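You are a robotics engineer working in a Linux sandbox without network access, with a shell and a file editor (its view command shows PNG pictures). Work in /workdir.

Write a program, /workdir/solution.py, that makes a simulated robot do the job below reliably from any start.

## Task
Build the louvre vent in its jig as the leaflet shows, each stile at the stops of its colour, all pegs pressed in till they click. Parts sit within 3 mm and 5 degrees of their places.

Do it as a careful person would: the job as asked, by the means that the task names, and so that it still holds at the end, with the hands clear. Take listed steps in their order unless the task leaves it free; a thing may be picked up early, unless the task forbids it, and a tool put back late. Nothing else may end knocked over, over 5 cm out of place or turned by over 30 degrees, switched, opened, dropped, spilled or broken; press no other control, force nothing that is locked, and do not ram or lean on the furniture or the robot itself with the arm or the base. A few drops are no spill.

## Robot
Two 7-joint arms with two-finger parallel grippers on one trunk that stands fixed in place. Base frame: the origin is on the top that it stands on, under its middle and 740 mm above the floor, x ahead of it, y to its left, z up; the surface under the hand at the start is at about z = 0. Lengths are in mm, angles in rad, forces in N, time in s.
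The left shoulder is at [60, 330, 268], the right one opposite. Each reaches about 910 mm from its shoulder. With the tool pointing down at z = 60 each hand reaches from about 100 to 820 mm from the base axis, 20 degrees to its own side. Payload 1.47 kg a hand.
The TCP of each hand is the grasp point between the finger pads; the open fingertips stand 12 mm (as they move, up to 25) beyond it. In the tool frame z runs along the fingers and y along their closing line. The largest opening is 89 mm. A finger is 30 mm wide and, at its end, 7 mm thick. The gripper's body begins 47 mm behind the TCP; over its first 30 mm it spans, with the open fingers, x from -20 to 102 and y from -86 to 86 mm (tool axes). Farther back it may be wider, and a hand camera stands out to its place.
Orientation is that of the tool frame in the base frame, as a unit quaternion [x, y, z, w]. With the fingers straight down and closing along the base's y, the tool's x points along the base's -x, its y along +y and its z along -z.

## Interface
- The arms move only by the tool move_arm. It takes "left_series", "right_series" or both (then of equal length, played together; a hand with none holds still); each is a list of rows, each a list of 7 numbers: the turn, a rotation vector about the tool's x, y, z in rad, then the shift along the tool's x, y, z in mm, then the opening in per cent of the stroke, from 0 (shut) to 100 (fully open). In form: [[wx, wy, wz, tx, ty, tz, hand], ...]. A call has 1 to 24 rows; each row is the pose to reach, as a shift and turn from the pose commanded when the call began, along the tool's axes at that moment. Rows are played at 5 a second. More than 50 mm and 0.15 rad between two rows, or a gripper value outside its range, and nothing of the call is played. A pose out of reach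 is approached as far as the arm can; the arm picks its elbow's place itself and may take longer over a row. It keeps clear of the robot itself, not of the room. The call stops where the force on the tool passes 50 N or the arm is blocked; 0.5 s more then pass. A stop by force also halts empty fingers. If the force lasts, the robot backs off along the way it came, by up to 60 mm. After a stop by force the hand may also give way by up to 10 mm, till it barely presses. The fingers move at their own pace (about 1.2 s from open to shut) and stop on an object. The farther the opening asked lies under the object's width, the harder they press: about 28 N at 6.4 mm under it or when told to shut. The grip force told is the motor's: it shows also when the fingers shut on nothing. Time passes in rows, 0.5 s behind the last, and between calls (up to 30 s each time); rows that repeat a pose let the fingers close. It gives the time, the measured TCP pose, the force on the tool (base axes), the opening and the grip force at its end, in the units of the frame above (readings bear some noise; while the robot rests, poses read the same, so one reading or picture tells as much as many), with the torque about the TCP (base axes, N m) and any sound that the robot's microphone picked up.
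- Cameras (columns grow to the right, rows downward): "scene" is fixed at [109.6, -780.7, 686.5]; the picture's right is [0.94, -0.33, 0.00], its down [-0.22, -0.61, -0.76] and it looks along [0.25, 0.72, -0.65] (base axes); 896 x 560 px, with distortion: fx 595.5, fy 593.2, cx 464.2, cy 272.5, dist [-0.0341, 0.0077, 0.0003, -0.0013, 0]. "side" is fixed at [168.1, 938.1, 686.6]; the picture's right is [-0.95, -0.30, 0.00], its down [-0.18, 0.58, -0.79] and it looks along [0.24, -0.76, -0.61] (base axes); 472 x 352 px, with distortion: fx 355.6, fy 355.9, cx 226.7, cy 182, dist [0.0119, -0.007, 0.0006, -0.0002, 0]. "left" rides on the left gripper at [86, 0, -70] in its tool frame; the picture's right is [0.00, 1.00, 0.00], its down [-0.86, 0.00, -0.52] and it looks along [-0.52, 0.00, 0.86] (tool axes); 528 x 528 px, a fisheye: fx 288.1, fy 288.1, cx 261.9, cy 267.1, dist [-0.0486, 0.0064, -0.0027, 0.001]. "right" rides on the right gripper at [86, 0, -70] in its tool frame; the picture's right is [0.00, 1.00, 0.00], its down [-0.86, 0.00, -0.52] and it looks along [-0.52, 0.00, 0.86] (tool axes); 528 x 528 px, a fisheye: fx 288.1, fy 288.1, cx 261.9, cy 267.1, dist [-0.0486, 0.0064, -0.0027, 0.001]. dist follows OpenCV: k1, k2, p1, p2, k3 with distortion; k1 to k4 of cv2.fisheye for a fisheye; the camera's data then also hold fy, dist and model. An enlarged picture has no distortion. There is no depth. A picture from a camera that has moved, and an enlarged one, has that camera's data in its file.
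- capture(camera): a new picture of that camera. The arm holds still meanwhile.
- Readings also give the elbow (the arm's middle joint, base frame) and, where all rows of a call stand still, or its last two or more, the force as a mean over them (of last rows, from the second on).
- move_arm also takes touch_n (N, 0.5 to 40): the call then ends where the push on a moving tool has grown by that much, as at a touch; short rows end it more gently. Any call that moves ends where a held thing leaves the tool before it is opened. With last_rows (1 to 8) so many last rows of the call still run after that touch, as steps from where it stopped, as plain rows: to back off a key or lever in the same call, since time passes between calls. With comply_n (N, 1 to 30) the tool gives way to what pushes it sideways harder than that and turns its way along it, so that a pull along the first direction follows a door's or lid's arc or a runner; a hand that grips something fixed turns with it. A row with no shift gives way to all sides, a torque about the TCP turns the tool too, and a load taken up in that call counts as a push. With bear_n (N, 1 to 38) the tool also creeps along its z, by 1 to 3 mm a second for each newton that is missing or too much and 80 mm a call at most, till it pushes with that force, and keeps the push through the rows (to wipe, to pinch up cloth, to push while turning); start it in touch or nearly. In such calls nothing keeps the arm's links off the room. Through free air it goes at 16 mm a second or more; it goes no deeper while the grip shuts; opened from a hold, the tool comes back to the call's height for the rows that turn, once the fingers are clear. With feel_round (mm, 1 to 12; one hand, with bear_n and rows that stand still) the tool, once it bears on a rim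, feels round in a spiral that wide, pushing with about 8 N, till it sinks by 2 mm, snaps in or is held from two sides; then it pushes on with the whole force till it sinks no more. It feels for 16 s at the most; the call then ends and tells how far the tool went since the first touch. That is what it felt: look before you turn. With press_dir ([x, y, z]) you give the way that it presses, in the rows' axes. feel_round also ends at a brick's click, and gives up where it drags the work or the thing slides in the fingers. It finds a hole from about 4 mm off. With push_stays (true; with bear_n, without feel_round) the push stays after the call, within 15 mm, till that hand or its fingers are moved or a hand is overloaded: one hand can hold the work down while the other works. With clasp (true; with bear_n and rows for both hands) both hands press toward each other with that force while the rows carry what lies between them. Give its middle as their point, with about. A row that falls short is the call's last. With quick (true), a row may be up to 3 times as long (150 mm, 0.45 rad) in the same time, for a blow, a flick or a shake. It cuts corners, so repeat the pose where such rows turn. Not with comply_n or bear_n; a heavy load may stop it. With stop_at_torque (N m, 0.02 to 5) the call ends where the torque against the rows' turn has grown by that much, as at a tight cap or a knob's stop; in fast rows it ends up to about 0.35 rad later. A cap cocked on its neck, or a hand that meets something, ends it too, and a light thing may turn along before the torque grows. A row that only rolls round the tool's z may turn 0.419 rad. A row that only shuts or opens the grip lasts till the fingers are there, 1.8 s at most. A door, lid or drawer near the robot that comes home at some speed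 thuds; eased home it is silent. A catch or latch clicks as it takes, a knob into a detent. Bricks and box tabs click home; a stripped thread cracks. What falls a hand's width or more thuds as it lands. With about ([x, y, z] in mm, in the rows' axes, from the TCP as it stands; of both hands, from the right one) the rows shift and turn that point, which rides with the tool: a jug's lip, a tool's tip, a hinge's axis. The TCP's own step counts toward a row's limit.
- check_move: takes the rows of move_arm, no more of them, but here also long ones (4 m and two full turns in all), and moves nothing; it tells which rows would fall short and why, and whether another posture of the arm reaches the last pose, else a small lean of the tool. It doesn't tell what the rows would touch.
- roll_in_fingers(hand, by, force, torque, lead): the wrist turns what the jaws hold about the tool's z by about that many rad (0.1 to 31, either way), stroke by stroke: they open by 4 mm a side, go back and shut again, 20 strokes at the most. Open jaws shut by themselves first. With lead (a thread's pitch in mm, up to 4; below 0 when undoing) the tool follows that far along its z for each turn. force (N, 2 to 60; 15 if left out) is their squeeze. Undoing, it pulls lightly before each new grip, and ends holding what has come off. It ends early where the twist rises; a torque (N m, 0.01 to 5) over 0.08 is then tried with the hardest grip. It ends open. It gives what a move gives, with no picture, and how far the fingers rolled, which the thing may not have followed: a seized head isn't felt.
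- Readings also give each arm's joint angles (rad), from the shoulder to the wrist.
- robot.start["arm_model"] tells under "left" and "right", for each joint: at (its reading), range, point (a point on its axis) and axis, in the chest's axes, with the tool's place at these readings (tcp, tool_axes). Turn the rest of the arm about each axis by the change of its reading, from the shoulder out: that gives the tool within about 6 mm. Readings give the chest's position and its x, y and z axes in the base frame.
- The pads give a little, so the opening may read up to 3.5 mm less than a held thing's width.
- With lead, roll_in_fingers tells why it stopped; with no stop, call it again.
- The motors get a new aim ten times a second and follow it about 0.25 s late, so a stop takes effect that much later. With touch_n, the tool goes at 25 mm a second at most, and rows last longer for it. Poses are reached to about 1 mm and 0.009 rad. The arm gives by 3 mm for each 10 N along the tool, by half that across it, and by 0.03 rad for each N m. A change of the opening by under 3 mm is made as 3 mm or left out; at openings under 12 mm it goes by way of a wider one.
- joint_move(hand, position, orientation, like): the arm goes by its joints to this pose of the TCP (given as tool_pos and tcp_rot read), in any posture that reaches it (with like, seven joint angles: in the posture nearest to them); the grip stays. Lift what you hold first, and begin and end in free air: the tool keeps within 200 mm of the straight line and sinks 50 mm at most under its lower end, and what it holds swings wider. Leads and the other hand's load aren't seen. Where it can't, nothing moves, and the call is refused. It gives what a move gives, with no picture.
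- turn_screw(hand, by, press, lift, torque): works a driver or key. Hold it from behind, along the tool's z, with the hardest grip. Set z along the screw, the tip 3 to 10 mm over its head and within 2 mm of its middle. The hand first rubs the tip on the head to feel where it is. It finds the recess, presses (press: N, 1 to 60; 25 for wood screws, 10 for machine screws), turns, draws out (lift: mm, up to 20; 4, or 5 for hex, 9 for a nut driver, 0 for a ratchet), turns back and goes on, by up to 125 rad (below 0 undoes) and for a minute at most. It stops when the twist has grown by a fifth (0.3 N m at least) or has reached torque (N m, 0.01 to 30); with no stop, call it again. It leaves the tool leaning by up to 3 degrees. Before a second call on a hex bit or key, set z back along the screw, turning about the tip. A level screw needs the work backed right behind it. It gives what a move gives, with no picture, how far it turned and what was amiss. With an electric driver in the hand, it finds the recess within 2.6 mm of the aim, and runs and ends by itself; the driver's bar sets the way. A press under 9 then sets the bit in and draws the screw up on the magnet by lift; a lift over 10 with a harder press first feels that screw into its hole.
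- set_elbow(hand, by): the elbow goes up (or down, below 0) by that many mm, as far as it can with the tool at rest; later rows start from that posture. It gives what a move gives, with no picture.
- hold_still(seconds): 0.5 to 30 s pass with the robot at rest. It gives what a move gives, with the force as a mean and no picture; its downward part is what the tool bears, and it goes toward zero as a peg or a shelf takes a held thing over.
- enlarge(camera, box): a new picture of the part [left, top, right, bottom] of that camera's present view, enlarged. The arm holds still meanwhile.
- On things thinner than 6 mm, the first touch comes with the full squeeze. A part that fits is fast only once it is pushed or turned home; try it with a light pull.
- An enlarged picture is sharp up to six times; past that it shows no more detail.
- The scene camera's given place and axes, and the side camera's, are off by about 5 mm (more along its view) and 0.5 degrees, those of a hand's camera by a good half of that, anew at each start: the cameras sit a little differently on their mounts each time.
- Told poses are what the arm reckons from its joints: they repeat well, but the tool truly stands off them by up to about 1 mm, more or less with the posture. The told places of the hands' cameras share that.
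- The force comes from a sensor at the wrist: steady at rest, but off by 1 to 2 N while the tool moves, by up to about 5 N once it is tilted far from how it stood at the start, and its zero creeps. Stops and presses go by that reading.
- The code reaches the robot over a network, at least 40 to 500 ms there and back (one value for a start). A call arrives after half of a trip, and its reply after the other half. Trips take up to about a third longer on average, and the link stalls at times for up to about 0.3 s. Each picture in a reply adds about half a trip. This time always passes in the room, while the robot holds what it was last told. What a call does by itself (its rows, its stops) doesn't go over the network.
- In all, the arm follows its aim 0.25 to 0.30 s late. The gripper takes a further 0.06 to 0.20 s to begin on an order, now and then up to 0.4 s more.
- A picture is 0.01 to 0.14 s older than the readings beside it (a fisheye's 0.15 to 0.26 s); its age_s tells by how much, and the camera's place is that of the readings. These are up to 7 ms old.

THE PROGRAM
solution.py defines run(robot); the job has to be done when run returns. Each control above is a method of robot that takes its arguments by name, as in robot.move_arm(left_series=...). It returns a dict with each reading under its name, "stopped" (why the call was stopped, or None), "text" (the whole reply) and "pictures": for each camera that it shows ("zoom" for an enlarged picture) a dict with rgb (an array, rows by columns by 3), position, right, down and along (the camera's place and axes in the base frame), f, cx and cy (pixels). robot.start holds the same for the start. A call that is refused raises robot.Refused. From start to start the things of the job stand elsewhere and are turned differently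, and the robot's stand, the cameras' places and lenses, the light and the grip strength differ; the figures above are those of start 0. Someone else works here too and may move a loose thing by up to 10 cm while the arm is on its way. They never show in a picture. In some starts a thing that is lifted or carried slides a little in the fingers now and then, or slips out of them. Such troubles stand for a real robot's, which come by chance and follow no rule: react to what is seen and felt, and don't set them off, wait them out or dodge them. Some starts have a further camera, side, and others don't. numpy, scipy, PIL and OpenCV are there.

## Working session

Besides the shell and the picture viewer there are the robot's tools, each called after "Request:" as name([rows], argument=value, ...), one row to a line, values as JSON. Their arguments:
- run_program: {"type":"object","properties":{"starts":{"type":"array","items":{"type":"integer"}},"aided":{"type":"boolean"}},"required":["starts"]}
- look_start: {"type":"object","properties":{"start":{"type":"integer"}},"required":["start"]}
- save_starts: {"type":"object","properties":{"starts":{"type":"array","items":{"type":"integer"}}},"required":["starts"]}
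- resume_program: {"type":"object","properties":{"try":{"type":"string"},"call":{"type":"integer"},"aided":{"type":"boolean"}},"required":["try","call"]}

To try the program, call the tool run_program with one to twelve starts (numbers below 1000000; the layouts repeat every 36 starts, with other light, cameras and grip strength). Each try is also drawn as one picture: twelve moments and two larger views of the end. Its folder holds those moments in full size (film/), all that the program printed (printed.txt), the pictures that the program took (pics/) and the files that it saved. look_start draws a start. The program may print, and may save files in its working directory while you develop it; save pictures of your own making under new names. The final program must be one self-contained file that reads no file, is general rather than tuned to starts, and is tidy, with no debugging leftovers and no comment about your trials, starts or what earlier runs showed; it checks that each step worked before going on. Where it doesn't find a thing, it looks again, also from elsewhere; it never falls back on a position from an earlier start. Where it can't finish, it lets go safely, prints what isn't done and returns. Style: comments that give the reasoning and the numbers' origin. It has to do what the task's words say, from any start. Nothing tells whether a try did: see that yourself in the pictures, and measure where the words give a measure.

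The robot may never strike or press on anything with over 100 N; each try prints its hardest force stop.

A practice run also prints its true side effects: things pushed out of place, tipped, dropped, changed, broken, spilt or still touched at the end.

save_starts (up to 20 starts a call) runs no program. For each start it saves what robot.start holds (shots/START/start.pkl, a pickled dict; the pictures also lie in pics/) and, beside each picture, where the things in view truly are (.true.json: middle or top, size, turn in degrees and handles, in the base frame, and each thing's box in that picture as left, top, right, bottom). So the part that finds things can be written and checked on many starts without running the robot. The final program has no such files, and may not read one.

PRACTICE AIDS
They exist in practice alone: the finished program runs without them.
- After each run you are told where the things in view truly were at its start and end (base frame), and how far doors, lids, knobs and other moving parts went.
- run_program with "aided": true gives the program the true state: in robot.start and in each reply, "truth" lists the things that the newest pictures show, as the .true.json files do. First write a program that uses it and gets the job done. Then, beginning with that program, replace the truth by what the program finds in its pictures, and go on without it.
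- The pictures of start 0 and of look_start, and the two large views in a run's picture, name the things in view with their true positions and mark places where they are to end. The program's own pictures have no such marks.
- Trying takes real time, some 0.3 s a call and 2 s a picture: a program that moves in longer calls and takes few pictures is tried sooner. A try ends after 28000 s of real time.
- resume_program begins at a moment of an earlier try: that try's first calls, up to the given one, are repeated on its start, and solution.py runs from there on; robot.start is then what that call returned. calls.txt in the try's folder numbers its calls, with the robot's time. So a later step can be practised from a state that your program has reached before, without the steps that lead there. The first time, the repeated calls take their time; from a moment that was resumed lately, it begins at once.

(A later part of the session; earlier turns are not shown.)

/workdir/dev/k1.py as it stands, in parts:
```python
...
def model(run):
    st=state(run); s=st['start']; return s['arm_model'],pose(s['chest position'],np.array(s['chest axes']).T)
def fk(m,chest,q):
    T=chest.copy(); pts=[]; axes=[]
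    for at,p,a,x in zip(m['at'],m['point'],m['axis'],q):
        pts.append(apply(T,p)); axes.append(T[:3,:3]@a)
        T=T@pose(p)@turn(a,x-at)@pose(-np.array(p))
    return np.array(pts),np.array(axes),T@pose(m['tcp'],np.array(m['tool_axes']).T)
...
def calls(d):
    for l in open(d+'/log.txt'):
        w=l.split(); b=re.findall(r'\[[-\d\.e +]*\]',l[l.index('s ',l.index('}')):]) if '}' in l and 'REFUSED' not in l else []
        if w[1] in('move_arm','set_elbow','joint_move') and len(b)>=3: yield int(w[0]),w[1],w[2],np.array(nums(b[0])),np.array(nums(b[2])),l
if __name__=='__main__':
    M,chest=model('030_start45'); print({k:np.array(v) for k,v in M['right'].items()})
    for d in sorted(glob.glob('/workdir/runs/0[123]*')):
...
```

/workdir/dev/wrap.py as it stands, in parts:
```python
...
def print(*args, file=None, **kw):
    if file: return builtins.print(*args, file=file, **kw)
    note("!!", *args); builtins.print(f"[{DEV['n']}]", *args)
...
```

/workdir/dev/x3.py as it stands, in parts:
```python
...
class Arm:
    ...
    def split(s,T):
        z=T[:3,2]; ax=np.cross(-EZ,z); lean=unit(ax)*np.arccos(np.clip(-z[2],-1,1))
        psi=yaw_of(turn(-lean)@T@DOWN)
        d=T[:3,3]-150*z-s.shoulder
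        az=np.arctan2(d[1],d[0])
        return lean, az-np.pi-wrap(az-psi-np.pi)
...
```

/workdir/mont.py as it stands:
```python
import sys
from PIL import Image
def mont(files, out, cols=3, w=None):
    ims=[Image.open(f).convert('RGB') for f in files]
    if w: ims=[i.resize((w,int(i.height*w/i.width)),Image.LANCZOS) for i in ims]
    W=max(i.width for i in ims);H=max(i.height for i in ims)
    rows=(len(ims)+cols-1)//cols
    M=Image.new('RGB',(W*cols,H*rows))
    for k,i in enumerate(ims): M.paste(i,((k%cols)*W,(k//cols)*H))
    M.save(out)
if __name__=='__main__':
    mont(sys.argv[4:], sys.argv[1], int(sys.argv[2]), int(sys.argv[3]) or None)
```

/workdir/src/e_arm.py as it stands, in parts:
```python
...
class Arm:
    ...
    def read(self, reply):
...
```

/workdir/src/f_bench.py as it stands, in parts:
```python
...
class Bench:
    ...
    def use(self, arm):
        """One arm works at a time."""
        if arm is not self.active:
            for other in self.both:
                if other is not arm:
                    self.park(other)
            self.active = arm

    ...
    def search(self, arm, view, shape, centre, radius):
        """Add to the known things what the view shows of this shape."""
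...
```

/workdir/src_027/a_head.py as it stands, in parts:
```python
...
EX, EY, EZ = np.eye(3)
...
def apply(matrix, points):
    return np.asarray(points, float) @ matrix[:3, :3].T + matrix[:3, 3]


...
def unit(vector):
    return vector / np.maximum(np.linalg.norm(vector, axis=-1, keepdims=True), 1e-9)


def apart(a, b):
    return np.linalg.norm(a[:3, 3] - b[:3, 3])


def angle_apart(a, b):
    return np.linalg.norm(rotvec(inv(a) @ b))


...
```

View /tmp/m.png

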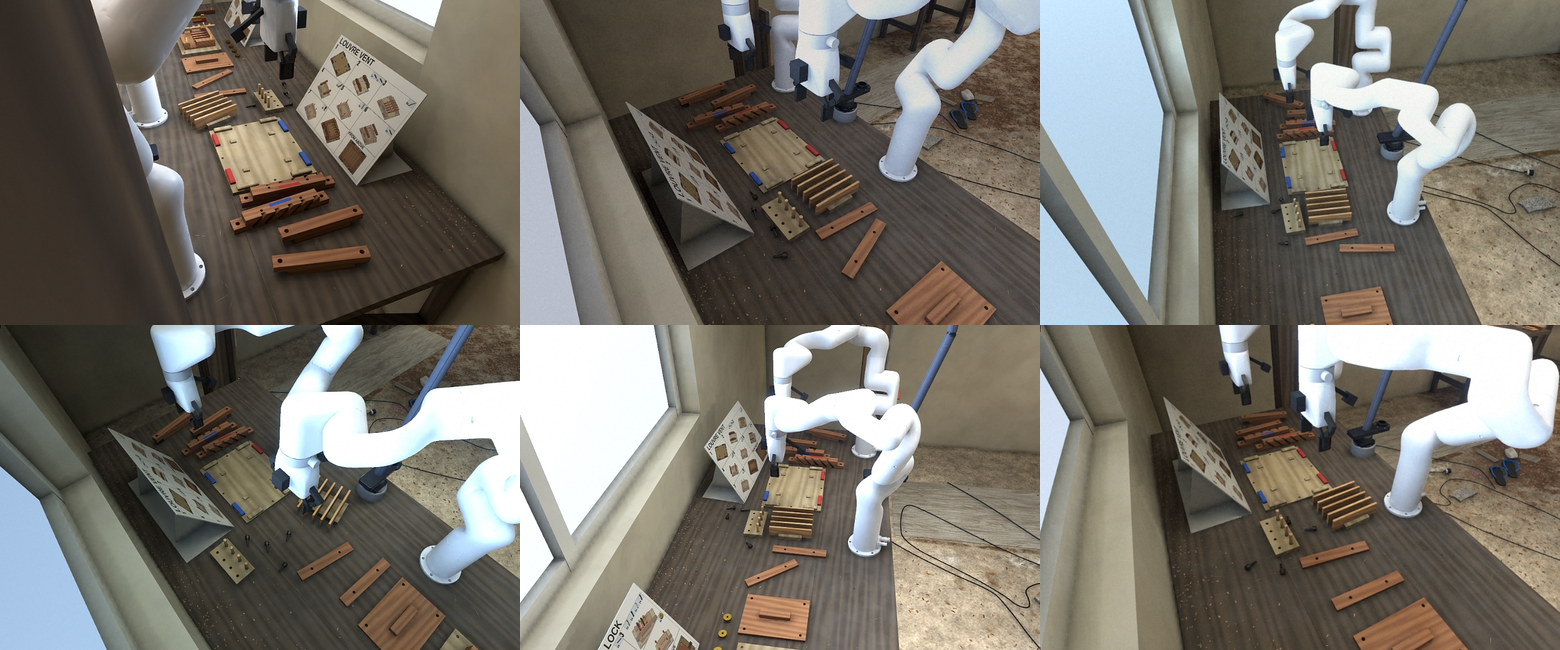

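```bash
cd /workdir/dev; python3 - <<'EOF'
s=open('k1.py').read()
s=s.replace("""b=re.findall(r'\\[[-\\d\\.e +]*\\]',l[l.index('s ',l.index('}')):]) if '}' in l and 'REFUSED' not in l else []""","""m=re.search(r'\\} [\\d.]+s ',l); b=re.findall(r'\\[[-\\d\\.e +]*\\]',l[m.end():]) if m else []""")
s=s.replace("if w[1] in(","if len(w)>2 and w[1] in(").replace("; print({k:np.array(v) for k,v in M['right'].items()})","")
open('k1.py','w').write(s)
EOF
python3 k1.py; python3 - <<'EOF'
import pickle,numpy as np
for s in (0,1,2,3,4,11,12,19):
    d=pickle.load(open(f'/workdir/shots/{s}/start.pkl','rb')); print(s,d['chest position'],np.round(d['arm_model']['right']['point'][0]),np.round(d['arm_model']['left']['point'][0]),d['right_elbow'])
EOF
```

```text
018_start0 558 right elbow [  43. -566.  449.] j5 [ 305. -334.  479.] wrist [ 357. -274.  465.] out 302.0 z [ 0.25 -0.   -0.97] forearm
018_start2 519 right elbow [  79. -545.  473.] j5 [ 378. -449.  316.] wrist [ 453. -429.  295.] out 405.0 z [-0.02  0.53 -0.85] forearm
018_start2 546 right elbow [  59. -553.  465.] j5 [ 355. -415.  336.] wrist [ 416. -374.  302.] out 358.0 z [-0.31  0.37 -0.88] forearm
018_start2 575 right elbow [ -91. -492.  467.] j5 [ 250. -562.  509.] wrist [ 320. -559.  469.] out 346.0 z [-0.18  0.2  -0.96] forearm
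018_start5 225 right elbow [   9. -570.  437.] j5 [ 242. -317.  511.] wrist [ 286. -255.  485.] out 238.0 z [ 0.    0.01 -1.  ] forearm
018_start6 311 right elbow [ -68. -555.  415.] j5 [ 222. -402.  542.] wrist [ 284. -358.  515.] out 226.0 z [-0.    0.01 -1.  ] forearm
030_start40 1609 right elbow [ -38. -578.  401.] j5 [ 190. -348.  264.] wrist [ 247. -291.  260.] out 191.0 z [-0.13  0.55 -0.83] forearm
030_start40 1610 right elbow [ -61. -579.  377.] j5 [ 190. -349.  291.] wrist [ 246. -291.  287.] out 190.0 z [-0.13  0.52 -0.84] forearm
030_start40 1613 right elbow [ -34. -583.  393.] j5 [ 198. -368.  241.] wrist [ 258. -314.  239.] out 198.0 z [-0.08  0.55 -0.83] forearm
030_start42 361 right elbow [ -48. -567.  412.] j5 [ 210. -346.  323.] wrist [ 259. -287.  298.] out 203.0 z [-0.17  0.19 -0.97] forearm
030_start42 362 right elbow [ -51. -561.  419.] j5 [ 211. -345.  329.] wrist [ 261. -287.  304.] out 205.0 z [-0.17  0.19 -0.97] forearm
030_start42 365 right elbow [ -65. -559.  412.] j5 [ 203. -340.  352.] wrist [ 254. -283.  327.] out 200.0 z [-0.16  0.18 -0.97] forearm
030_start43 842 right elbow [ -31. -588.  386.] j5 [ 190. -344.  264.] wrist [ 245. -285.  262.] out 191.0 z [-0.15  0.58 -0.8 ] forearm
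030_start43 843 right elbow [ -40. -592.  367.] j5 [ 193. -346.  275.] wrist [ 246. -286.  274.] out 191.0 z [-0.16  0.58 -0.8 ] forearm
030_start43 846 right elbow [ -37. -592.  370.] j5 [ 193. -347.  268.] wrist [ 247. -287.  268.] out 192.0 z [-0.15  0.58 -0.8 ] forearm
030_start44 779 right elbow [ -78. -566.  385.] j5 [ 174. -380.  227.] wrist [ 244. -341.  219.] out 185.0 z [-0.09  0.71 -0.7 ] forearm
030_start44 780 right elbow [ -81. -565.  383.] j5 [ 175. -380.  230.] wrist [ 244. -339.  222.] out 184.0 z [-0.1   0.68 -0.72] forearm
030_start44 783 right elbow [ -66. -572.  387.] j5 [ 177. -382.  220.] wrist [ 246. -342.  212.] out 187.0 z [-0.1   0.69 -0.72] forearm
030_start45 710 right elbow [ -91. -555.  391.] j5 [ 166. -393.  216.] wrist [ 241. -364.  208.] out 184.0 z [ 0.    0.72 -0.69] forearm
030_start45 711 right elbow [ -94. -554.  390.] j5 [ 165. -390.  219.] wrist [ 240. -359.  212.] out 182.0 z [-0.01  0.71 -0.71] forearm
030_start45 714 right elbow [ -94. -554.  390.] j5 [ 165. -390.  219.] wrist [ 239. -357.  212.] out 181.0 z [-0.01  0.69 -0.72] forearm
0 [0.0, -0.1, 268.0] [  60. -330.    0.] [ 60. 330.   0.] [45.1, -366.1, 563.2]
1 [-0.1, 0.0, 267.9] [  60. -330.    0.] [ 60. 330.   0.] [87.8, -429.1, 547.1]
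2 [-0.1, 0.2, 268.0] [  60. -330.    0.] [ 60. 330.   0.] [85.0, -316.1, 563.9]
3 [0.0, 0.0, 267.9] [  60. -330.    0.] [ 60. 330.   0.] [86.1, -433.0, 545.9]
4 [0.1, -0.2, 268.1] [  60. -330.    0.] [ 60. 330.   0.] [41.9, -384.9, 559.9]
11 [-0.1, 0.1, 267.9] [  60. -330.    0.] [ 60. 330.   0.] [54.9, -250.0, 555.1]
12 [0.0, -0.0, 267.9] [  60. -330.    0.] [ 60. 330.   0.] [55.0, -332.0, 566.0]
19 [-0.0, -0.0, 268.2] [  60. -330.    0.] [ 60. 330.   0.] [1.0, -219.1, 538.0]
```

```bash
cd /workdir/dev; cat > k2.py <<'EOF'
from k1 import *
def swivel(M,chest,side,q):
    pts,ax,T=fk(M[side],chest,q); w=pts[4]-pts[1]; e=pts[3]-pts[1]; e=unit(e-unit(w)*(unit(w)@e)); n=unit(np.cross(EZ,w))
    w2=apply(T,(0,0,-220))-pts[1]
    return np.arctan2(n@e,np.cross(unit(w),n)@e),pts[3],w2,T
if __name__=='__main__':
  for spec in sys.argv[1:]:
    run,a,b=spec.split(':'); M,chest=model(run)
    for n,name,side,p,q,l in calls('/workdir/runs/'+run):
        if int(a)<=n<=int(b) and side=='right':
            s,e,w,T=swivel(M,chest,side,q); print(n,name,re.search(r": (\d+)",l)[1],'tcp',p.round(),'sw',round(s,2),'elbow',e.round(),'out',round(np.hypot(*w[:2])),q,'BLOCK'*('outside' in l))
    print()
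EOF
python3 k2.py 030_start42:345:385 030_start43:830:843 030_start45:700:711 030_start40:1590:1609
```

```text
345 move_arm 3 tcp [ 258. -202.   72.] sw -0.01 elbow [ 139. -272.  549.] out 388 [ 0.61  0.16  0.05  2.4  -0.1   1.34 -1.63] 
348 move_arm 11 tcp [ 183. -142.  191.] sw 0.11 elbow [ -62. -464.  504.] out 240 [ 0.86 -0.83  0.1   2.8   0.09  1.24 -2.18] 
349 move_arm 2 tcp [ 176. -135.  200.] sw 0.15 elbow [ -69. -482.  489.] out 227 [ 0.9  -0.91  0.12  2.82  0.1   1.23 -2.2 ] 
353 move_arm 5 tcp [ 252. -232.  199.] sw -0.1 elbow [-114. -444.  481.] out 218 [ 0.56 -0.95 -0.08  2.84 -0.06  1.26 -2.08] 
354 move_arm 1 tcp [ 251. -231.  199.] sw -0.09 elbow [-116. -445.  479.] out 216 [ 0.56 -0.96 -0.07  2.85 -0.06  1.26 -2.08] 
359 move_arm 6 tcp [ 227. -248.   95.] sw -0.24 elbow [ -97. -423.  503.] out 207 [ 0.45 -0.83 -0.29  3.09  0.    0.98 -2.1 ] 
361 move_arm 4 tcp [ 220. -246.   84.] sw -0.98 elbow [ -48. -567.  412.] out 203 [ 0.97 -1.15 -1.03  3.07 -0.73  1.16 -1.56] BLOCK
362 move_arm 1 tcp [ 224. -246.   91.] sw -0.95 elbow [ -51. -561.  419.] out 205 [ 0.95 -1.13 -0.98  3.06 -0.67  1.15 -1.58] BLOCK
365 move_arm 6 tcp [ 221. -243.  114.] sw -0.92 elbow [ -65. -559.  412.] out 200 [ 0.92 -1.18 -0.84  3.05 -0.56  1.22 -1.62] BLOCK
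369 move_arm 5 tcp [ 289. -291.  200.] sw -0.79 elbow [ -62. -532.  449.] out 232 [ 0.9  -1.06 -0.6   2.78 -0.52  1.37 -1.41] 
370 set_elbow 250 tcp [ 289. -291.  199.] sw -0.22 elbow [-117. -412.  492.] out 232 [ 0.38 -0.89 -0.19  2.81 -0.15  1.22 -1.78] 
375 move_arm 19 tcp [ 212. -220.  127.] sw 0.69 elbow [-180. -327.  444.] out 203 [ 0.11 -1.08  0.6   3.01  0.52  1.24  0.39] 
376 set_elbow 250 tcp [ 212. -220.  128.] sw 0.19 elbow [-130. -421.  478.] out 202 [ 0.49 -0.96  0.18  3.04  0.14  1.12  0.71] 
377 move_arm 7 tcp [ 192. -202.   93.] sw 0.39 elbow [-128. -401.  487.] out 203 [ 0.47 -0.9   0.43  3.09  0.37  1.02  1.29] 
379 move_arm 4 tcp [ 195. -196.   95.] sw -1.17 elbow [ 127. -602.  370.] out 206 [ 1.65 -1.31 -1.03  3.01 -0.96  1.42  2.33] BLOCK
380 move_arm 1 tcp [ 194. -186.   95.] sw -1.13 elbow [ 140. -594.  381.] out 210 [ 1.7  -1.27 -1.03  3.   -0.95  1.39  2.35] BLOCK
382 move_arm 4 tcp [ 203. -191.  115.] sw -1.16 elbow [ 133. -598.  375.] out 213 [ 1.68 -1.3  -0.97  2.96 -0.89  1.45  2.31] BLOCK
383 set_elbow 250 tcp [ 204. -195.  117.] sw -0.24 elbow [ -45. -496.  492.] out 210 [ 0.94 -0.89 -0.25  3.04 -0.2   1.04  1.71] 
385 move_arm 3 tcp [ 265. -284.  147.] sw -0.5 elbow [ -91. -482.  475.] out 219 [ 0.68 -0.96 -0.46  2.94 -0.4   1.19  1.41] 

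833 move_arm 24 tcp [ 318. -308.  110.] sw -0.72 elbow [ -41. -498.  492.] out 292 [ 0.76 -0.72 -1.45  2.81  0.2   0.92 -2.12] 
834 move_arm 3 tcp [ 318. -307.   68.] sw -0.7 elbow [  -7. -520.  488.] out 289 [ 0.97 -0.7  -1.7   2.81  0.18  0.8  -2.21] 
835 set_elbow 250 tcp [ 318. -307.   68.] sw -0.2 elbow [  81. -412.  553.] out 290 [ 1.17 -0.2  -1.75  2.76  0.76  1.03 -2.67] 
837 move_arm 5 tcp [ 325. -246.   31.] sw 0.05 elbow [ 120. -326.  560.] out 263 [ 1.01  0.05 -1.17  2.83  1.22  0.9  -2.75] 
839 move_arm 1 tcp [ 325. -246.   31.] sw 0.05 elbow [ 120. -326.  560.] out 263 [ 1.01  0.05 -1.17  2.83  1.22  0.9  -2.75] 
840 move_arm 3 tcp [ 325. -246.   65.] sw -0.3 elbow [  47. -417.  552.] out 264 [ 0.86 -0.34 -1.09  2.9   0.81  0.69 -2.4 ] 
842 move_arm 8 tcp [ 213. -159.   86.] sw -1.16 elbow [ -31. -588.  386.] out 191 [ 1.04 -1.18 -1.43  3.17 -0.82  0.78 -0.07] BLOCK
843 move_arm 2 tcp [ 212. -159.   97.] sw -1.21 elbow [ -40. -592.  367.] out 191 [ 1.02 -1.26 -1.38  3.16 -0.79  0.87 -0.04] BLOCK

702 move_arm 24 tcp [ 307. -306.   88.] sw -0.19 elbow [  39. -385.  560.] out 263 [ 0.36 -0.23 -0.99  2.86  0.81  1.05 -2.62] 
703 move_arm 2 tcp [ 307. -306.   67.] sw -0.05 elbow [  87. -367.  562.] out 264 [ 0.43 -0.06 -1.04  2.83  0.95  1.1  -2.77] 
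705 move_arm 4 tcp [ 317. -253.   27.] sw 0.19 elbow [ 168. -312.  545.] out 246 [ 0.55  0.24 -0.89  2.82  1.38  1.2  -2.99] 
707 move_arm 1 tcp [ 317. -253.   27.] sw 0.19 elbow [ 168. -312.  545.] out 246 [ 0.55  0.24 -0.89  2.82  1.38  1.2  -2.99] 
708 move_arm 3 tcp [ 317. -253.   62.] sw -0.05 elbow [  94. -360.  562.] out 246 [ 0.57 -0.06 -0.96  2.88  1.18  1.02 -2.79] 
710 move_arm 15 tcp [ 241. -204.   56.] sw -1.19 elbow [ -91. -555.  391.] out 184 [ 0.79 -1.09 -1.83  3.16 -0.92  0.67 -0.69] BLOCK
711 move_arm 2 tcp [ 239. -205.   56.] sw -1.2 elbow [ -94. -554.  390.] out 182 [ 0.78 -1.1  -1.81  3.17 -0.94  0.69 -0.68] BLOCK

1590 move_arm 10 tcp [ 357. -208.   65.] sw 0.03 elbow [  49. -324.  565.] out 279 [ 0.13 -0.21  0.14  2.85  1.04  0.51  1.05] 
1591 move_arm 3 tcp [ 366. -213.   68.] sw 0.02 elbow [  55. -324.  565.] out 285 [ 0.11 -0.19  0.12  2.83  1.04  0.53  1.09] 
1592 move_arm 8 tcp [ 367. -212.   32.] sw 0.0 elbow [ 102. -318.  562.] out 286 [ 0.14 -0.03  0.12  2.79  1.25  0.45  0.88] 
1593 move_arm 1 tcp [ 366. -212.   32.] sw 0.0 elbow [ 102. -318.  562.] out 286 [ 0.14 -0.03  0.12  2.79  1.25  0.45  0.88] 
1594 move_arm 3 tcp [ 364. -224.   53.] sw 0.01 elbow [  70. -324.  565.] out 283 [ 0.1  -0.14  0.1   2.83  1.09  0.51  0.99] 
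1598 move_arm 23 tcp [ 350. -288.  110.] sw -0.16 elbow [  27. -368.  561.] out 282 [ 0.2  -0.28 -0.62  2.82  0.89  0.96 -1.73] 
1599 move_arm 9 tcp [ 347. -307.   68.] sw 0.05 elbow [ 125. -351.  558.] out 292 [ 0.27  0.07 -0.79  2.73  1.09  1.16 -2.78] 
1601 move_arm 5 tcp [ 359. -245.   30.] sw 0.04 elbow [ 130. -328.  557.] out 276 [ 0.46  0.07 -0.59  2.78  1.36  0.85 -2.74] 
1603 move_arm 1 tcp [ 359. -245.   30.] sw 0.04 elbow [ 130. -328.  557.] out 276 [ 0.46  0.07 -0.59  2.78  1.36  0.85 -2.74] 
1604 move_arm 3 tcp [ 359. -246.   64.] sw -0.07 elbow [  80. -353.  564.] out 277 [ 0.44 -0.12 -0.59  2.82  1.18  0.79 -2.55] 
1607 move_arm 9 tcp [ 223. -175.   78.] sw -1.1 elbow [ -38. -578.  401.] out 194 [ 1.   -1.13 -1.4   3.16 -0.82  0.77  0.07] 
1608 set_elbow 250 tcp [ 223. -175.   78.] sw -1.09 elbow [ -37. -577.  404.] out 194 [ 1.   -1.12 -1.4   3.16 -0.81  0.77  0.07] 
1609 move_arm 3 tcp [ 220. -173.   78.] sw -1.1 elbow [ -38. -578.  401.] out 191 [ 1.   -1.13 -1.4   3.17 -0.81  0.77  0.07] BLOCK
```

```bash
cd /workdir/dev; cat > k3.py <<'EOF'
from k2 import *
import matplotlib; matplotlib.use('Agg'); import matplotlib.pyplot as plt
EOF
python3 k3.py 2>&1 | tail -1; cat > k3.py <<'EOF'
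from k2 import *
rows=[]
for d in sorted(glob.glob('/workdir/runs/030*')+glob.glob('/workdir/runs/027*')):
    M,chest=model(os.path.basename(d)); last={}
    for n,name,side,p,q,l in calls(d):
        s,e,w,T=swivel(M,chest,side,q); sh=apply(chest,M[side]['point'][1]); z=T[:3,2]
        w7=T[:3,3]-247*z-sh; rad=unit(w7*(1,1,0)); c=w7-76*unit(rad-z*(rad@z))
        c2=w7-76*unit(w7-z*(w7@z))
        if side in last and name=='move_arm':
            s0,T0,f0=last[side]; rows.append((side=='right',s,s0,q[3],np.linalg.norm(c),np.linalg.norm(c2),np.hypot(*w[:2]),angle_apart(T,T0),apart(T,T0),f0,e[1],int(d.split('start')[1])%36,n,int(d.split('/')[-1][:3])))
        last[side]=s,T,np.linalg.norm(c)
R=np.array(rows); np.save('/tmp/R.npy',R)
ok=np.abs(R[:,1])<0.4
for k in (4,5,6):
    print('col',k)
    for lo in range(110,230,10) if k<6 else range(170,290,10):
        m=ok&(R[:,k]>=lo)&(R[:,k]<lo+10); a=(R[:,k]>=lo)&(R[:,k]<lo+10)
        if m.sum() and k!=5: print(lo,m.sum(),np.percentile(R[m,3],[2,50,98]),'swung',(np.abs(R[a,1])>0.7).mean().round(2),a.sum())
m=(R[:,0]==1)&(R[:,10]<-520)&(R[:,11]!=11)&(R[:,4]>150)
print(m.sum(),(R[:,0]==1).sum()); print(R[m][:25,1:].round(2))
EOF
python3 k3.py
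```

```text
ModuleNotFoundError: No module named 'matplotlib'
col 4
130 22 [2.82 3.14 3.16] swung 0.26 31
140 50 [2.71 3.11 3.13] swung 0.18 61
150 76 [2.86 3.08 3.1 ] swung 0.09 88
160 84 [2.65 3.05 3.07] swung 0.09 109
170 134 [2.78 3.01 3.03] swung 0.04 158
180 260 [2.82 2.98 3.  ] swung 0.03 273
190 157 [2.77 2.94 2.97] swung 0.02 172
200 201 [2.73 2.91 2.93] swung 0.01 209
210 211 [2.76 2.88 2.9 ] swung 0.01 226
220 282 [2.67 2.84 2.86] swung 0.01 310
col 5
col 6
170 12 [2.43 2.75 2.95] swung 0.55 38
180 26 [2.49 2.81 3.09] swung 0.23 39
190 57 [2.64 2.81 3.12] swung 0.28 96
200 114 [2.51 2.85 3.16] swung 0.16 165
210 179 [2.47 3.01 3.13] swung 0.09 250
220 201 [2.52 2.92 3.11] swung 0.06 260
230 220 [2.53 2.83 3.08] swung 0.05 271
240 257 [2.44 2.78 3.03] swung 0.02 303
250 475 [2.46 2.91 3.01] swung 0.02 514
260 385 [2.45 2.81 2.98] swung 0.03 438
270 293 [2.38 2.77 2.93] swung 0.02 325
280 313 [2.34 2.83 2.91] swung 0.01 339
30 5164
[[  -0.95   -0.98    2.95  196.51  194.75  250.93    0.     21.15  195.74 -526.86    1.    677.     30.  ]
 [  -0.88   -0.35    2.92  206.46  204.85  266.32    2.36  408.7   398.79 -537.25    4.   1446.     30.  ]
 [  -0.88   -0.88    2.93  203.6   201.87  262.95    0.01    5.93  206.46 -537.25    4.   1447.     30.  ]
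 [  -1.18   -1.23    2.99  163.22  162.69  233.03    0.13   53.39  149.52 -589.07    4.   1621.     30.  ]
 [  -1.21   -1.18    3.01  160.85  160.84  232.96    0.03   27.89  163.22 -577.88    4.   1622.     30.  ]
 [  -1.18   -1.21    2.97  169.69  169.23  239.41    0.06   28.34  160.85 -587.95    4.   1625.     30.  ]
 [  -1.21   -1.18    2.99  167.62  167.62  238.98    0.03   32.12  169.69 -577.02    4.   1626.     30.  ]
 [  -1.17   -1.21    2.95  175.86  175.41  245.48    0.06   34.06  167.62 -587.95    4.   1629.     30.  ]
 [  -1.22   -1.17    2.97  174.84  174.77  245.5     0.02   44.86  175.86 -575.27    4.   1630.     30.  ]
 [  -1.17   -1.22    2.93  182.1   181.63  251.74    0.06   45.41  174.84 -589.07    4.   1633.     30.  ]
 [  -1.22   -1.17    2.95  181.37  181.29  251.65    0.02   47.09  182.1  -576.61    4.   1634.     30.  ]
 [  -1.17   -1.22    2.92  186.25  185.69  254.85    0.05   47.91  181.37 -590.16    4.   1637.     30.  ]
 [  -1.14   -1.17    2.92  185.74  184.94  252.89    0.01    8.7   186.25 -590.59    4.   1638.     30.  ]
 [  -1.14   -1.14    2.92  185.74  184.94  252.89    0.      0.    185.74 -590.59    4.   1639.     30.  ]
 [  -1.17   -1.14    2.92  187.04  186.74  256.33    0.03   19.74  185.74 -582.12    4.   1640.     30.  ]
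 [  -0.95   -0.98    3.06  151.86  151.62  205.44    0.01    7.32  146.99 -560.92    6.    362.     30.  ]
 [  -0.92   -0.95    3.05  157.87  157.47  199.73    0.04   21.67  151.86 -558.75    6.    365.     30.  ]
 [  -0.79   -0.92    2.78  236.85  236.84  232.38    0.36  118.36  157.87 -532.18    6.    369.     30.  ]
 [  -1.17    0.39    3.01  153.42  153.42  205.82    0.04    8.13  150.82 -601.85    6.    379.     30.  ]
 [  -1.13   -1.17    3.    156.94  156.94  209.94    0.02    9.54  153.42 -593.92    6.    380.     30.  ]
 [  -1.16   -1.13    2.96  169.85  169.85  213.15    0.01   21.83  156.94 -598.18    6.    382.     30.  ]
 [  -1.52   -1.23    2.42  312.04  312.03  388.88    0.69  169.98  474.87 -539.08    7.    671.     30.  ]
 [  -1.17   -1.24    3.04  152.44  151.86  219.29    0.08   42.61  141.78 -574.43    8.    803.     30.  ]
 [  -1.25   -1.17    3.06  151.64  151.53  217.45    0.01   47.58  152.44 -559.2     8.    804.     30.  ]
 [  -1.16   -1.25    3.02  159.41  158.67  224.72    0.06   50.51  151.64 -576.16    8.    807.     30.  ]]
```

```bash
cd /workdir/dev; python3 - <<'EOF'
import numpy as np
np.set_printoptions(precision=2,suppress=True,linewidth=200)
R=np.load('/tmp/R.npy'); ds=np.abs(R[:,1]-R[:,2]); fold=np.minimum(R[:,4],R[:,9]); ok=(np.abs(R[:,2])<0.4)
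for f0,f1 in ((100,150),(150,170),(170,200),(200,280),(280,900)):
    print('fold',f0,f1,end=': ')
    for a0,a1 in ((0,0.2),(0.2,0.6),(0.6,1.0),(1.0,1.6),(1.6,4)):
        m=ok&(fold>=f0)&(fold<f1)&(R[:,7]>=a0)&(R[:,7]<a1)
        print(f'rot<{a1} n{m.sum()}',np.percentile(ds[m],[95,100]) if m.sum() else '',end='; ')
    print()
m=ok&(fold>160)&(R[:,7]<0.6)&(ds>0.45); print(R[m].round(2)[:20])
EOF
python3 k2.py 030_start43:660:675 030_start40:1440:1448
```

```text
fold 100 150: rot<0.2 n90 [0.17 0.74]; rot<0.6 n15 [0.85 0.92]; rot<1.0 n10 [1.09 1.14]; rot<1.6 n0 ; rot<4 n0 ; 
fold 150 170: rot<0.2 n140 [0.3  1.55]; rot<0.6 n77 [0.58 0.86]; rot<1.0 n13 [0.23 0.35]; rot<1.6 n4 [0.5  0.51]; rot<4 n5 [0.73 0.73]; 
fold 170 200: rot<0.2 n462 [0.19 0.52]; rot<0.6 n186 [0.4  0.97]; rot<1.0 n28 [0.61 0.63]; rot<1.6 n11 [0.48 0.51]; rot<4 n5 [0.88 0.91]; 
fold 200 280: rot<0.2 n1393 [0.28 0.71]; rot<0.6 n1103 [0.41 0.96]; rot<1.0 n269 [0.41 0.62]; rot<1.6 n99 [0.59 0.82]; rot<4 n30 [0.53 0.94]; 
fold 280 900: rot<0.2 n3767 [0.26 2.97]; rot<0.6 n1341 [0.45 0.92]; rot<1.0 n543 [0.38 0.81]; rot<1.6 n245 [0.46 0.99]; rot<4 n147 [0.32 0.55]; 
[[   0.      0.85    0.13    2.53  309.67  309.67  241.06    0.57  145.51  309.11  480.4     1.    170.     27.  ]
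 [   0.      0.94    0.33    2.41  340.97  340.97  262.39    0.47  116.38  308.02  424.12    1.    172.     27.  ]
 [   0.      0.46   -0.23    1.74  498.93  498.79  540.32    0.44  121.55  318.03  246.88    1.    304.     27.  ]
 [   0.     -0.15    0.31    2.67  278.09  277.92  328.02    0.53  165.59  505.64  320.03    1.    322.     27.  ]
 [   0.     -0.19    0.36    2.53  317.02  315.95  336.89    0.44  240.83  527.05  324.64    1.    340.     27.  ]
 [   0.      0.38   -0.1     2.61  291.1   290.19  228.8     0.23  115.55  263.92  327.99    1.    342.     27.  ]
 [   0.      0.56    0.08    1.27  581.41  581.33  621.13    0.3   148.96  394.42  170.16    1.    444.     27.  ]
 [   0.      0.81    0.27    2.62  279.86  278.43  214.64    0.21  112.62  272.24  459.98    1.    456.     27.  ]
 [   0.     -1.06   -0.4     2.57  297.15  297.15  199.57    0.52  109.12  324.12  195.38   10.     91.     27.  ]
 [   0.      0.29   -0.22    1.9   468.2   468.02  510.32    0.41  112.34  298.23  259.89   10.    242.     27.  ]
 [   0.      0.63    0.11    2.6   289.49  288.48  225.23    0.23  119.84  260.97  381.95   10.    280.     27.  ]
 [   0.      0.71    0.18    2.59  291.13  290.26  225.74    0.23  118.98  265.88  397.66   10.    347.     27.  ]
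 [   1.     -0.62   -0.11    2.64  284.35  284.35  176.22    0.25  116.64  292.5  -482.46   10.    414.     27.  ]
 [   1.     -0.21    0.25    3.05  166.52  165.15  208.76    0.39  119.42  187.88 -421.31   11.    192.     27.  ]
 [   1.      0.49   -0.08    2.84  223.62  223.58  222.25    0.5    69.24  185.63 -343.24   11.    237.     27.  ]
 [   1.      0.55   -0.02    2.77  246.5   246.5   187.28    0.17  118.66  295.42 -205.63   11.    463.     27.  ]
 [   0.     -0.52    0.      2.57  304.38  304.38  215.16    0.21  106.41  320.78  223.42    3.     89.     27.  ]
 [   0.     -0.69   -0.11    2.14  327.14  327.14  261.71    0.2   155.34  400.16  215.09    3.    693.     27.  ]
 [   0.     -0.88   -0.31    2.24  300.75  300.75  270.23    0.2   157.65  327.87  140.04    3.    695.     27.  ]
 [   1.      0.43   -0.03    2.69  270.96  270.95  193.      0.1   114.22  309.46 -225.84    3.    749.     27.  ]]
666 move_arm 22 tcp [464.  72. 130.] sw -1.26 elbow [ 337. -300.  374.] out 539 [ 3.06 -1.2  -1.58  1.84 -1.68  1.76 -0.8 ] 
667 set_elbow 250 tcp [464.  72. 130.] sw -1.25 elbow [ 337. -300.  373.] out 539 [ 3.06 -1.2  -1.59  1.84 -1.68  1.76 -0.8 ] 
668 move_arm 2 tcp [465.  72. 181.] sw -1.23 elbow [ 327. -299.  395.] out 538 [ 3.06 -1.13 -1.52  1.8  -1.61  1.8  -0.85] 
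671 move_arm 9 tcp [480. -84. 128.] sw -1.52 elbow [ 269. -539.  303.] out 389 [ 2.18 -1.48 -1.41  2.42 -1.79  1.37 -0.56] 
672 set_elbow 250 tcp [480. -84. 128.] sw -0.25 elbow [ 149. -366.  550.] out 389 [ 2.19 -0.25 -1.74  2.47 -0.97  0.27 -0.78] 
673 move_arm 6 tcp [ 460. -194.   59.] sw -0.58 elbow [ 171. -500.  486.] out 329 [ 1.92 -0.65 -2.07  2.66 -1.06 -0.09 -0.91] 
674 set_elbow 250 tcp [ 461. -195.   58.] sw -0.57 elbow [ 172. -460.  511.] out 331 [ 1.97 -0.57 -1.69  2.63  1.19 -0.07 -2.75] 
675 move_arm 8 tcp [ 357. -249.   88.] sw -0.47 elbow [  32. -463.  533.] out 264 [ 0.98 -0.49 -1.32  2.89  0.94  0.62 -2.42] 

1446 move_arm 24 tcp [ 337. -304.   66.] sw -0.88 elbow [ -50. -537.  451.] out 266 [ 0.86 -0.87 -1.71  2.92  0.02  0.54 -1.97] 
1447 move_arm 1 tcp [ 337. -304.   66.] sw -0.88 elbow [ -50. -537.  451.] out 263 [ 0.86 -0.87 -1.71  2.93  0.02  0.54 -1.97] 
1448 set_elbow 250 tcp [ 337. -304.   66.] sw -0.2 elbow [  66. -402.  557.] out 263 [ 0.86 -0.2  -1.42  2.85  1.02  0.9  -2.67] 
```

```bash
cd /workdir; f(){ awk -v a=$2 -v b=$3 '{n=substr($1,2)+0} n>=a && n<=b' runs/030_start$1/notes.txt | grep -v "cand\|\] fallen \|sight\|confirm $4" | cut -c1-120 | sed 's/np.float64//g;s/  */ /g'; echo; }; f 38 196 345 '[rbc]'; grep "stile" -o runs/030_start38/truth.txt | wc -l; python3 - <<'EOF'
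import ast
last=None
for l in open('/workdir/runs/030_start38/truth.txt'):
    n,t=l.split(' ',1); t=[(a[:4],[round(x) for x in c]) for a,c in ast.literal_eval(t) if 'stile' in a]
    if len(t)==2 and (last is None or max(abs(x-y) for p,q in zip(t,last) for x,y in zip(p[1],q[1]))>1.5): print(n,t); last=t
EOF
```

```text
[222] close [ 32.83 163.34 4.57] 0.79
[235] true-est fallen [-7.6 -0.2 0.4]
[237] take <[ 0. 180. 0.] [12. 0. 26.8]> ((8.0), (16.5), (0.0))
[240] confirm slat left 0.82 <[ 0.4 0.1 -0.1] [ 0.7 -0.3 0.2]>
[240] true-est take [-6.9 -0.3 0.1]
[242] confirm slat left 0.61 <[ 0.3 -0.2 0.2] [ 0. 0.2 -0. ]>
[242] true-est take [-6.9 -0.2 0.2]
[249] !! slat 1: the slat had to be turned over
[267] true-est fallen [0.5 0.6 1.4]
[271] take <[ -0. 127.3 -127.3] [-0. 21. 0.]> ((44.0), (56.0), (0.0))
[274] confirm slat right 0.87 <[ 0.2 0. -0.1] [ 0.6 -0.1 0. ]>
[274] true-est take [1.1 0.6 1.5]
[276] confirm slat right 0.78 <[0.6 0. 0.2] [-0.4 0.5 -0.2]>
[276] true-est take [0.7 0.8 1. ]
[282] !! slat 1: the slat slipped out of the fingers
[291] true-est fallen [ 0. 1. -0.1]
[299] take <[ -0. 127.3 -127.3] [-0. 21. 0.]> ((44.0), (56.0), (0.0))
[306] confirm slat left 0.17 <[-0. -0.1 0.1] [0.4 0.2 0. ]>
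[306] !! slat 1: the slat is not where it was seen
[314] true-est fallen [ 0.4 -0. 0.3]
[316] take <[90. -0. 0.] [ 0. 21. 0.]> ((44.0), (56.0), (0.0))
[319] confirm slat left 0.82 <[ 1.5 0.2 -0.1] [ 0.1 -0.7 -0.3]>
[319] true-est take [ 0.5 -0.3 1. ]
[321] confirm slat left 0.53 <[-1.5 -0.1 -0.1] [-0.1 0.4 0.2]>
[321] true-est take [ 0.5 -0.1 0.6]
[327] held 0.74 <[-0.3 -0.1 -0.1] [-0.1 0.2 -0.1]>
[327] true-est held [1.2 0.5 0.8]
[329] in <[-0. 0. -0.] [ 0.5 1.8 46.9]> [ 0.7 -0.5 -0.5] True
[339] touch <[-0.1 -0.1 -0.2] [0.1 0.3 0.3]> [ 0.8 -0.1 0.1]
[343] true-est inspect [ 0.5 -3.3 4.2]
[343] inspect slat 0.68 <[ 1. 0.6 -0.1] [-0. -1.1 -3.9]> 5.06
[343] !! slat 1: the slat is not fully in its grooves

3504
1 [('red-', [330, -199, 20]), ('blue', [308, -280, 20])]
117 [('red-', [330, -198, 55]), ('blue', [308, -280, 20])]
119 [('red-', [274, 15, 54]), ('blue', [308, -280, 20])]
121 [('red-', [274, 15, 46]), ('blue', [308, -280, 20])]
122 [('red-', [274, 14, 32]), ('blue', [308, -280, 20])]
144 [('red-', [274, 15, 32]), ('blue', [308, -282, 20])]
145 [('red-', [274, 15, 32]), ('blue', [308, -281, 54])]
147 [('red-', [274, 15, 32]), ('blue', [365, -168, 117])]
148 [('red-', [274, 15, 32]), ('blue', [443, -10, 118])]
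149 [('red-', [274, 15, 32]), ('blue', [455, 12, 54])]
151 [('red-', [274, 15, 32]), ('blue', [455, 15, 46])]
152 [('red-', [274, 15, 32]), ('blue', [456, 15, 32])]
863 [('red-', [275, 15, 35]), ('blue', [481, 16, 39])]
864 [('red-', [275, 15, 35]), ('blue', [483, 16, 39])]
```

```bash
cd /workdir; f(){ awk -v a=$2 -v b=$3 '{n=substr($1,2)+0} n>=a && n<=b' runs/030_start$1/notes.txt | grep -v "cand\|\] fallen \|sight\|confirm $4" | cut -c1-120 | sed 's/np.float64//g;s/  */ /g'; echo; };  g(){ awk -v a=$2 -v b=$3 '$1>=a && $1<=b' runs/030_start$1/log.txt | grep -v "capture\|enlarge\|check_move" | sed -E "s/\{'(left|right)_series': //; s/move_arm //; s/ [0-9.]+s / /;s/  */ /g" | cut -c1-${4:-110}; }; f 38 500 620 '[rbc]' ; f 38 830 866 '[rbc]'; g 38 853 866;  python3 mont.py /tmp/m.png 3 520 runs/030_start38/o0533_held.jpg runs/030_start38/o0854_held.jpg runs/030_start38/o0235_fallen.jpg
```

```text
[507] take <[178.6 -0. -22.4] [-45.5 0. 32.7]> ((8.0), (16.5), (3.333333333333333))
[514] confirm slat left 0.82 <[ 7.1 0. -0.3] [ 0.1 2.6 -0.5]>
[514] true-est take [-0.4 -1.1 0.1]
[516] confirm slat left 0.75 <[-0.1 0. -0.1] [-0.6 -0.2 0.8]>
[516] true-est take [ 0.1 -0.8 -0.6]
[533] held 0.88 <[0.2 0. 0.1] [-7.8 -1. -3.1]>
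[533] true-est held [-7.1 -0.5 -1.1]
[535] in <[0. 0.4 0. ] [-22.2 4.2 58.6]> [-0.5 -0.7 -1.2] False
[541] held 0.88 <[0. 0. 0.1] [-1.2 -0.2 -0.6]>
[541] true-est held [-8.5 -0.5 -0.6]
[543] in <[-0.2 -0.3 0. ] [-22.9 4.2 61. ]> [-0.4 0.2 -1.2] False
[549] held 0.87 <[-0.1 0. 0. ] [-0.2 0.1 -0.3]>
[549] true-est held [-8.7 -0.6 0.4]
[551] in <[ 0.1 0.1 -0.2] [-26. 3.7 60.6]> [-0.4 0.1 -1.1] False
[552] !! slat 2: the slat does not go into its grooves
[592] true-est fallen [1.2 0.9 0.6]
[594] take <[90. -0. 0.] [ 0. 21. 0.]> ((44.0), (56.0), (0.0))
[597] confirm slat right 0.93 <[ 0.1 0.1 -0.3] [ 0. -0.4 -0. ]>
[597] true-est take [1.1 0.9 1. ]
[599] confirm slat right 0.88 <[-0.3 0.1 -0.2] [-0.2 0.3 0.1]>
[599] true-est take [1.3 1. 0.7]
[606] held 0.84 <[-0. -0.3 -0.5] [-0.5 -0.8 0.7]>
[606] true-est held [ 0.5 2.1 -0.6]
[608] in <[-0.1 0.3 0.1] [ 0.3 2.7 46. ]> [ 0.5 -0.4 -1.2] True
[617] touch <[-0.1 -0.2 0. ] [0.1 0.4 0.9]> [-0.2 -0.6 2.7]

[837] confirm slat right 0.89 <[-0.6 -0. -0.7] [ 0.4 -0.8 0.7]>
[837] true-est take [-0.2 1. -0.3]
[839] confirm slat right 0.80 <[ 0.6 -0. 0. ] [ 0.1 -0. 0.1]>
[839] true-est take [-0.3 1. -0.4]
[854] held 0.65 <[-0.5 -0. -0.2] [-5.4 1.6 -5. ]>
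[854] true-est held [-4.9 1.5 -1.1]
[856] in <[-0.2 -0.2 -0.1] [ 0.9 2. 46.4]> [-0.5 -0.9 1. ] True
[864] touch <[ 0.5 0.7 -0.8] [ 1.5 -1.3 -24.1]> [-0.2 0.1 4.3]
[865] push <[-0.4 -0.2 0.3] [ -0.6 0.2 -10.3]> [ 0.1 -0.3 1.5]
[866] !! slat 5: the slat is not fully in its grooves

853 right 6} 1301.3 [ 359.9 -123.6 100.5] [ 0.1 -0.1 1.2] 8.1 [ 0.32 -0.14 -0.04 2.73 1.28 0.78 -0.78] None
855 right 3} 1303.0 [ 306.9 -123. 104.2] [ 0. -0.2 1.2] 8.1 [ 0.33 -0.3 -0.01 2.88 1.23 0.81 -0.71] None
856 right 11, 'touch_n': 14} 1305.9 [ 307.8 -110.4 91. ] [-0.5 -0.9 1. ] 8.1 [ 0.38 -0.26 0.04 2.88 1.4 0.71 -
857 right 1} 1307.4 [ 307.8 -110.4 91. ] [-0.1 -0.4 1.5] 12.7 [ 0.38 -0.26 0.04 2.88 1.4 0.71 -0.79] None {'le
858 right 8, 'touch_n': 6} 1309.6 [307.1 -90. 71.6] [ 0.2 -0.4 1.8] 12.7 [ 0.43 -0.14 0.07 2.83 1.56 0.67 -0.9
859 right 3} 1310.9 [ 307.2 -111. 89.8] [ 0.1 -0.3 1.5] 15.9 [ 0.38 -0.26 0.04 2.88 1.4 0.71 -0.8 ] None
863 right 5} 1313.0 [ 365.2 -111.8 88. ] [-0.3 -0.3 4.5] 10.5 [ 0.33 -0.07 -0.01 2.71 1.38 0.75 -0.87] None
864 right 8, 'touch_n': 3} 1314.5 [ 365.7 -106.9 82.9] [-0.2 0.1 4.3] 10.5 [ 0.34 -0.04 -0.01 2.7 1.41 0.74 -0
865 right 10, 'touch_n': 10} 1315.9 [363.7 -98.2 72.1] [ 0.1 -0.3 1.5] 0.0 [ 0.36 0. 0.01 2.68 1.44 0.72 -0.89
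866 right 3} 1317.1 [ 363.7 -116. 90.3] [ 0.1 -0.1 1.8] 0.0 [ 0.33 -0.08 -0.02 2.71 1.34 0.76 -0.84] None
```

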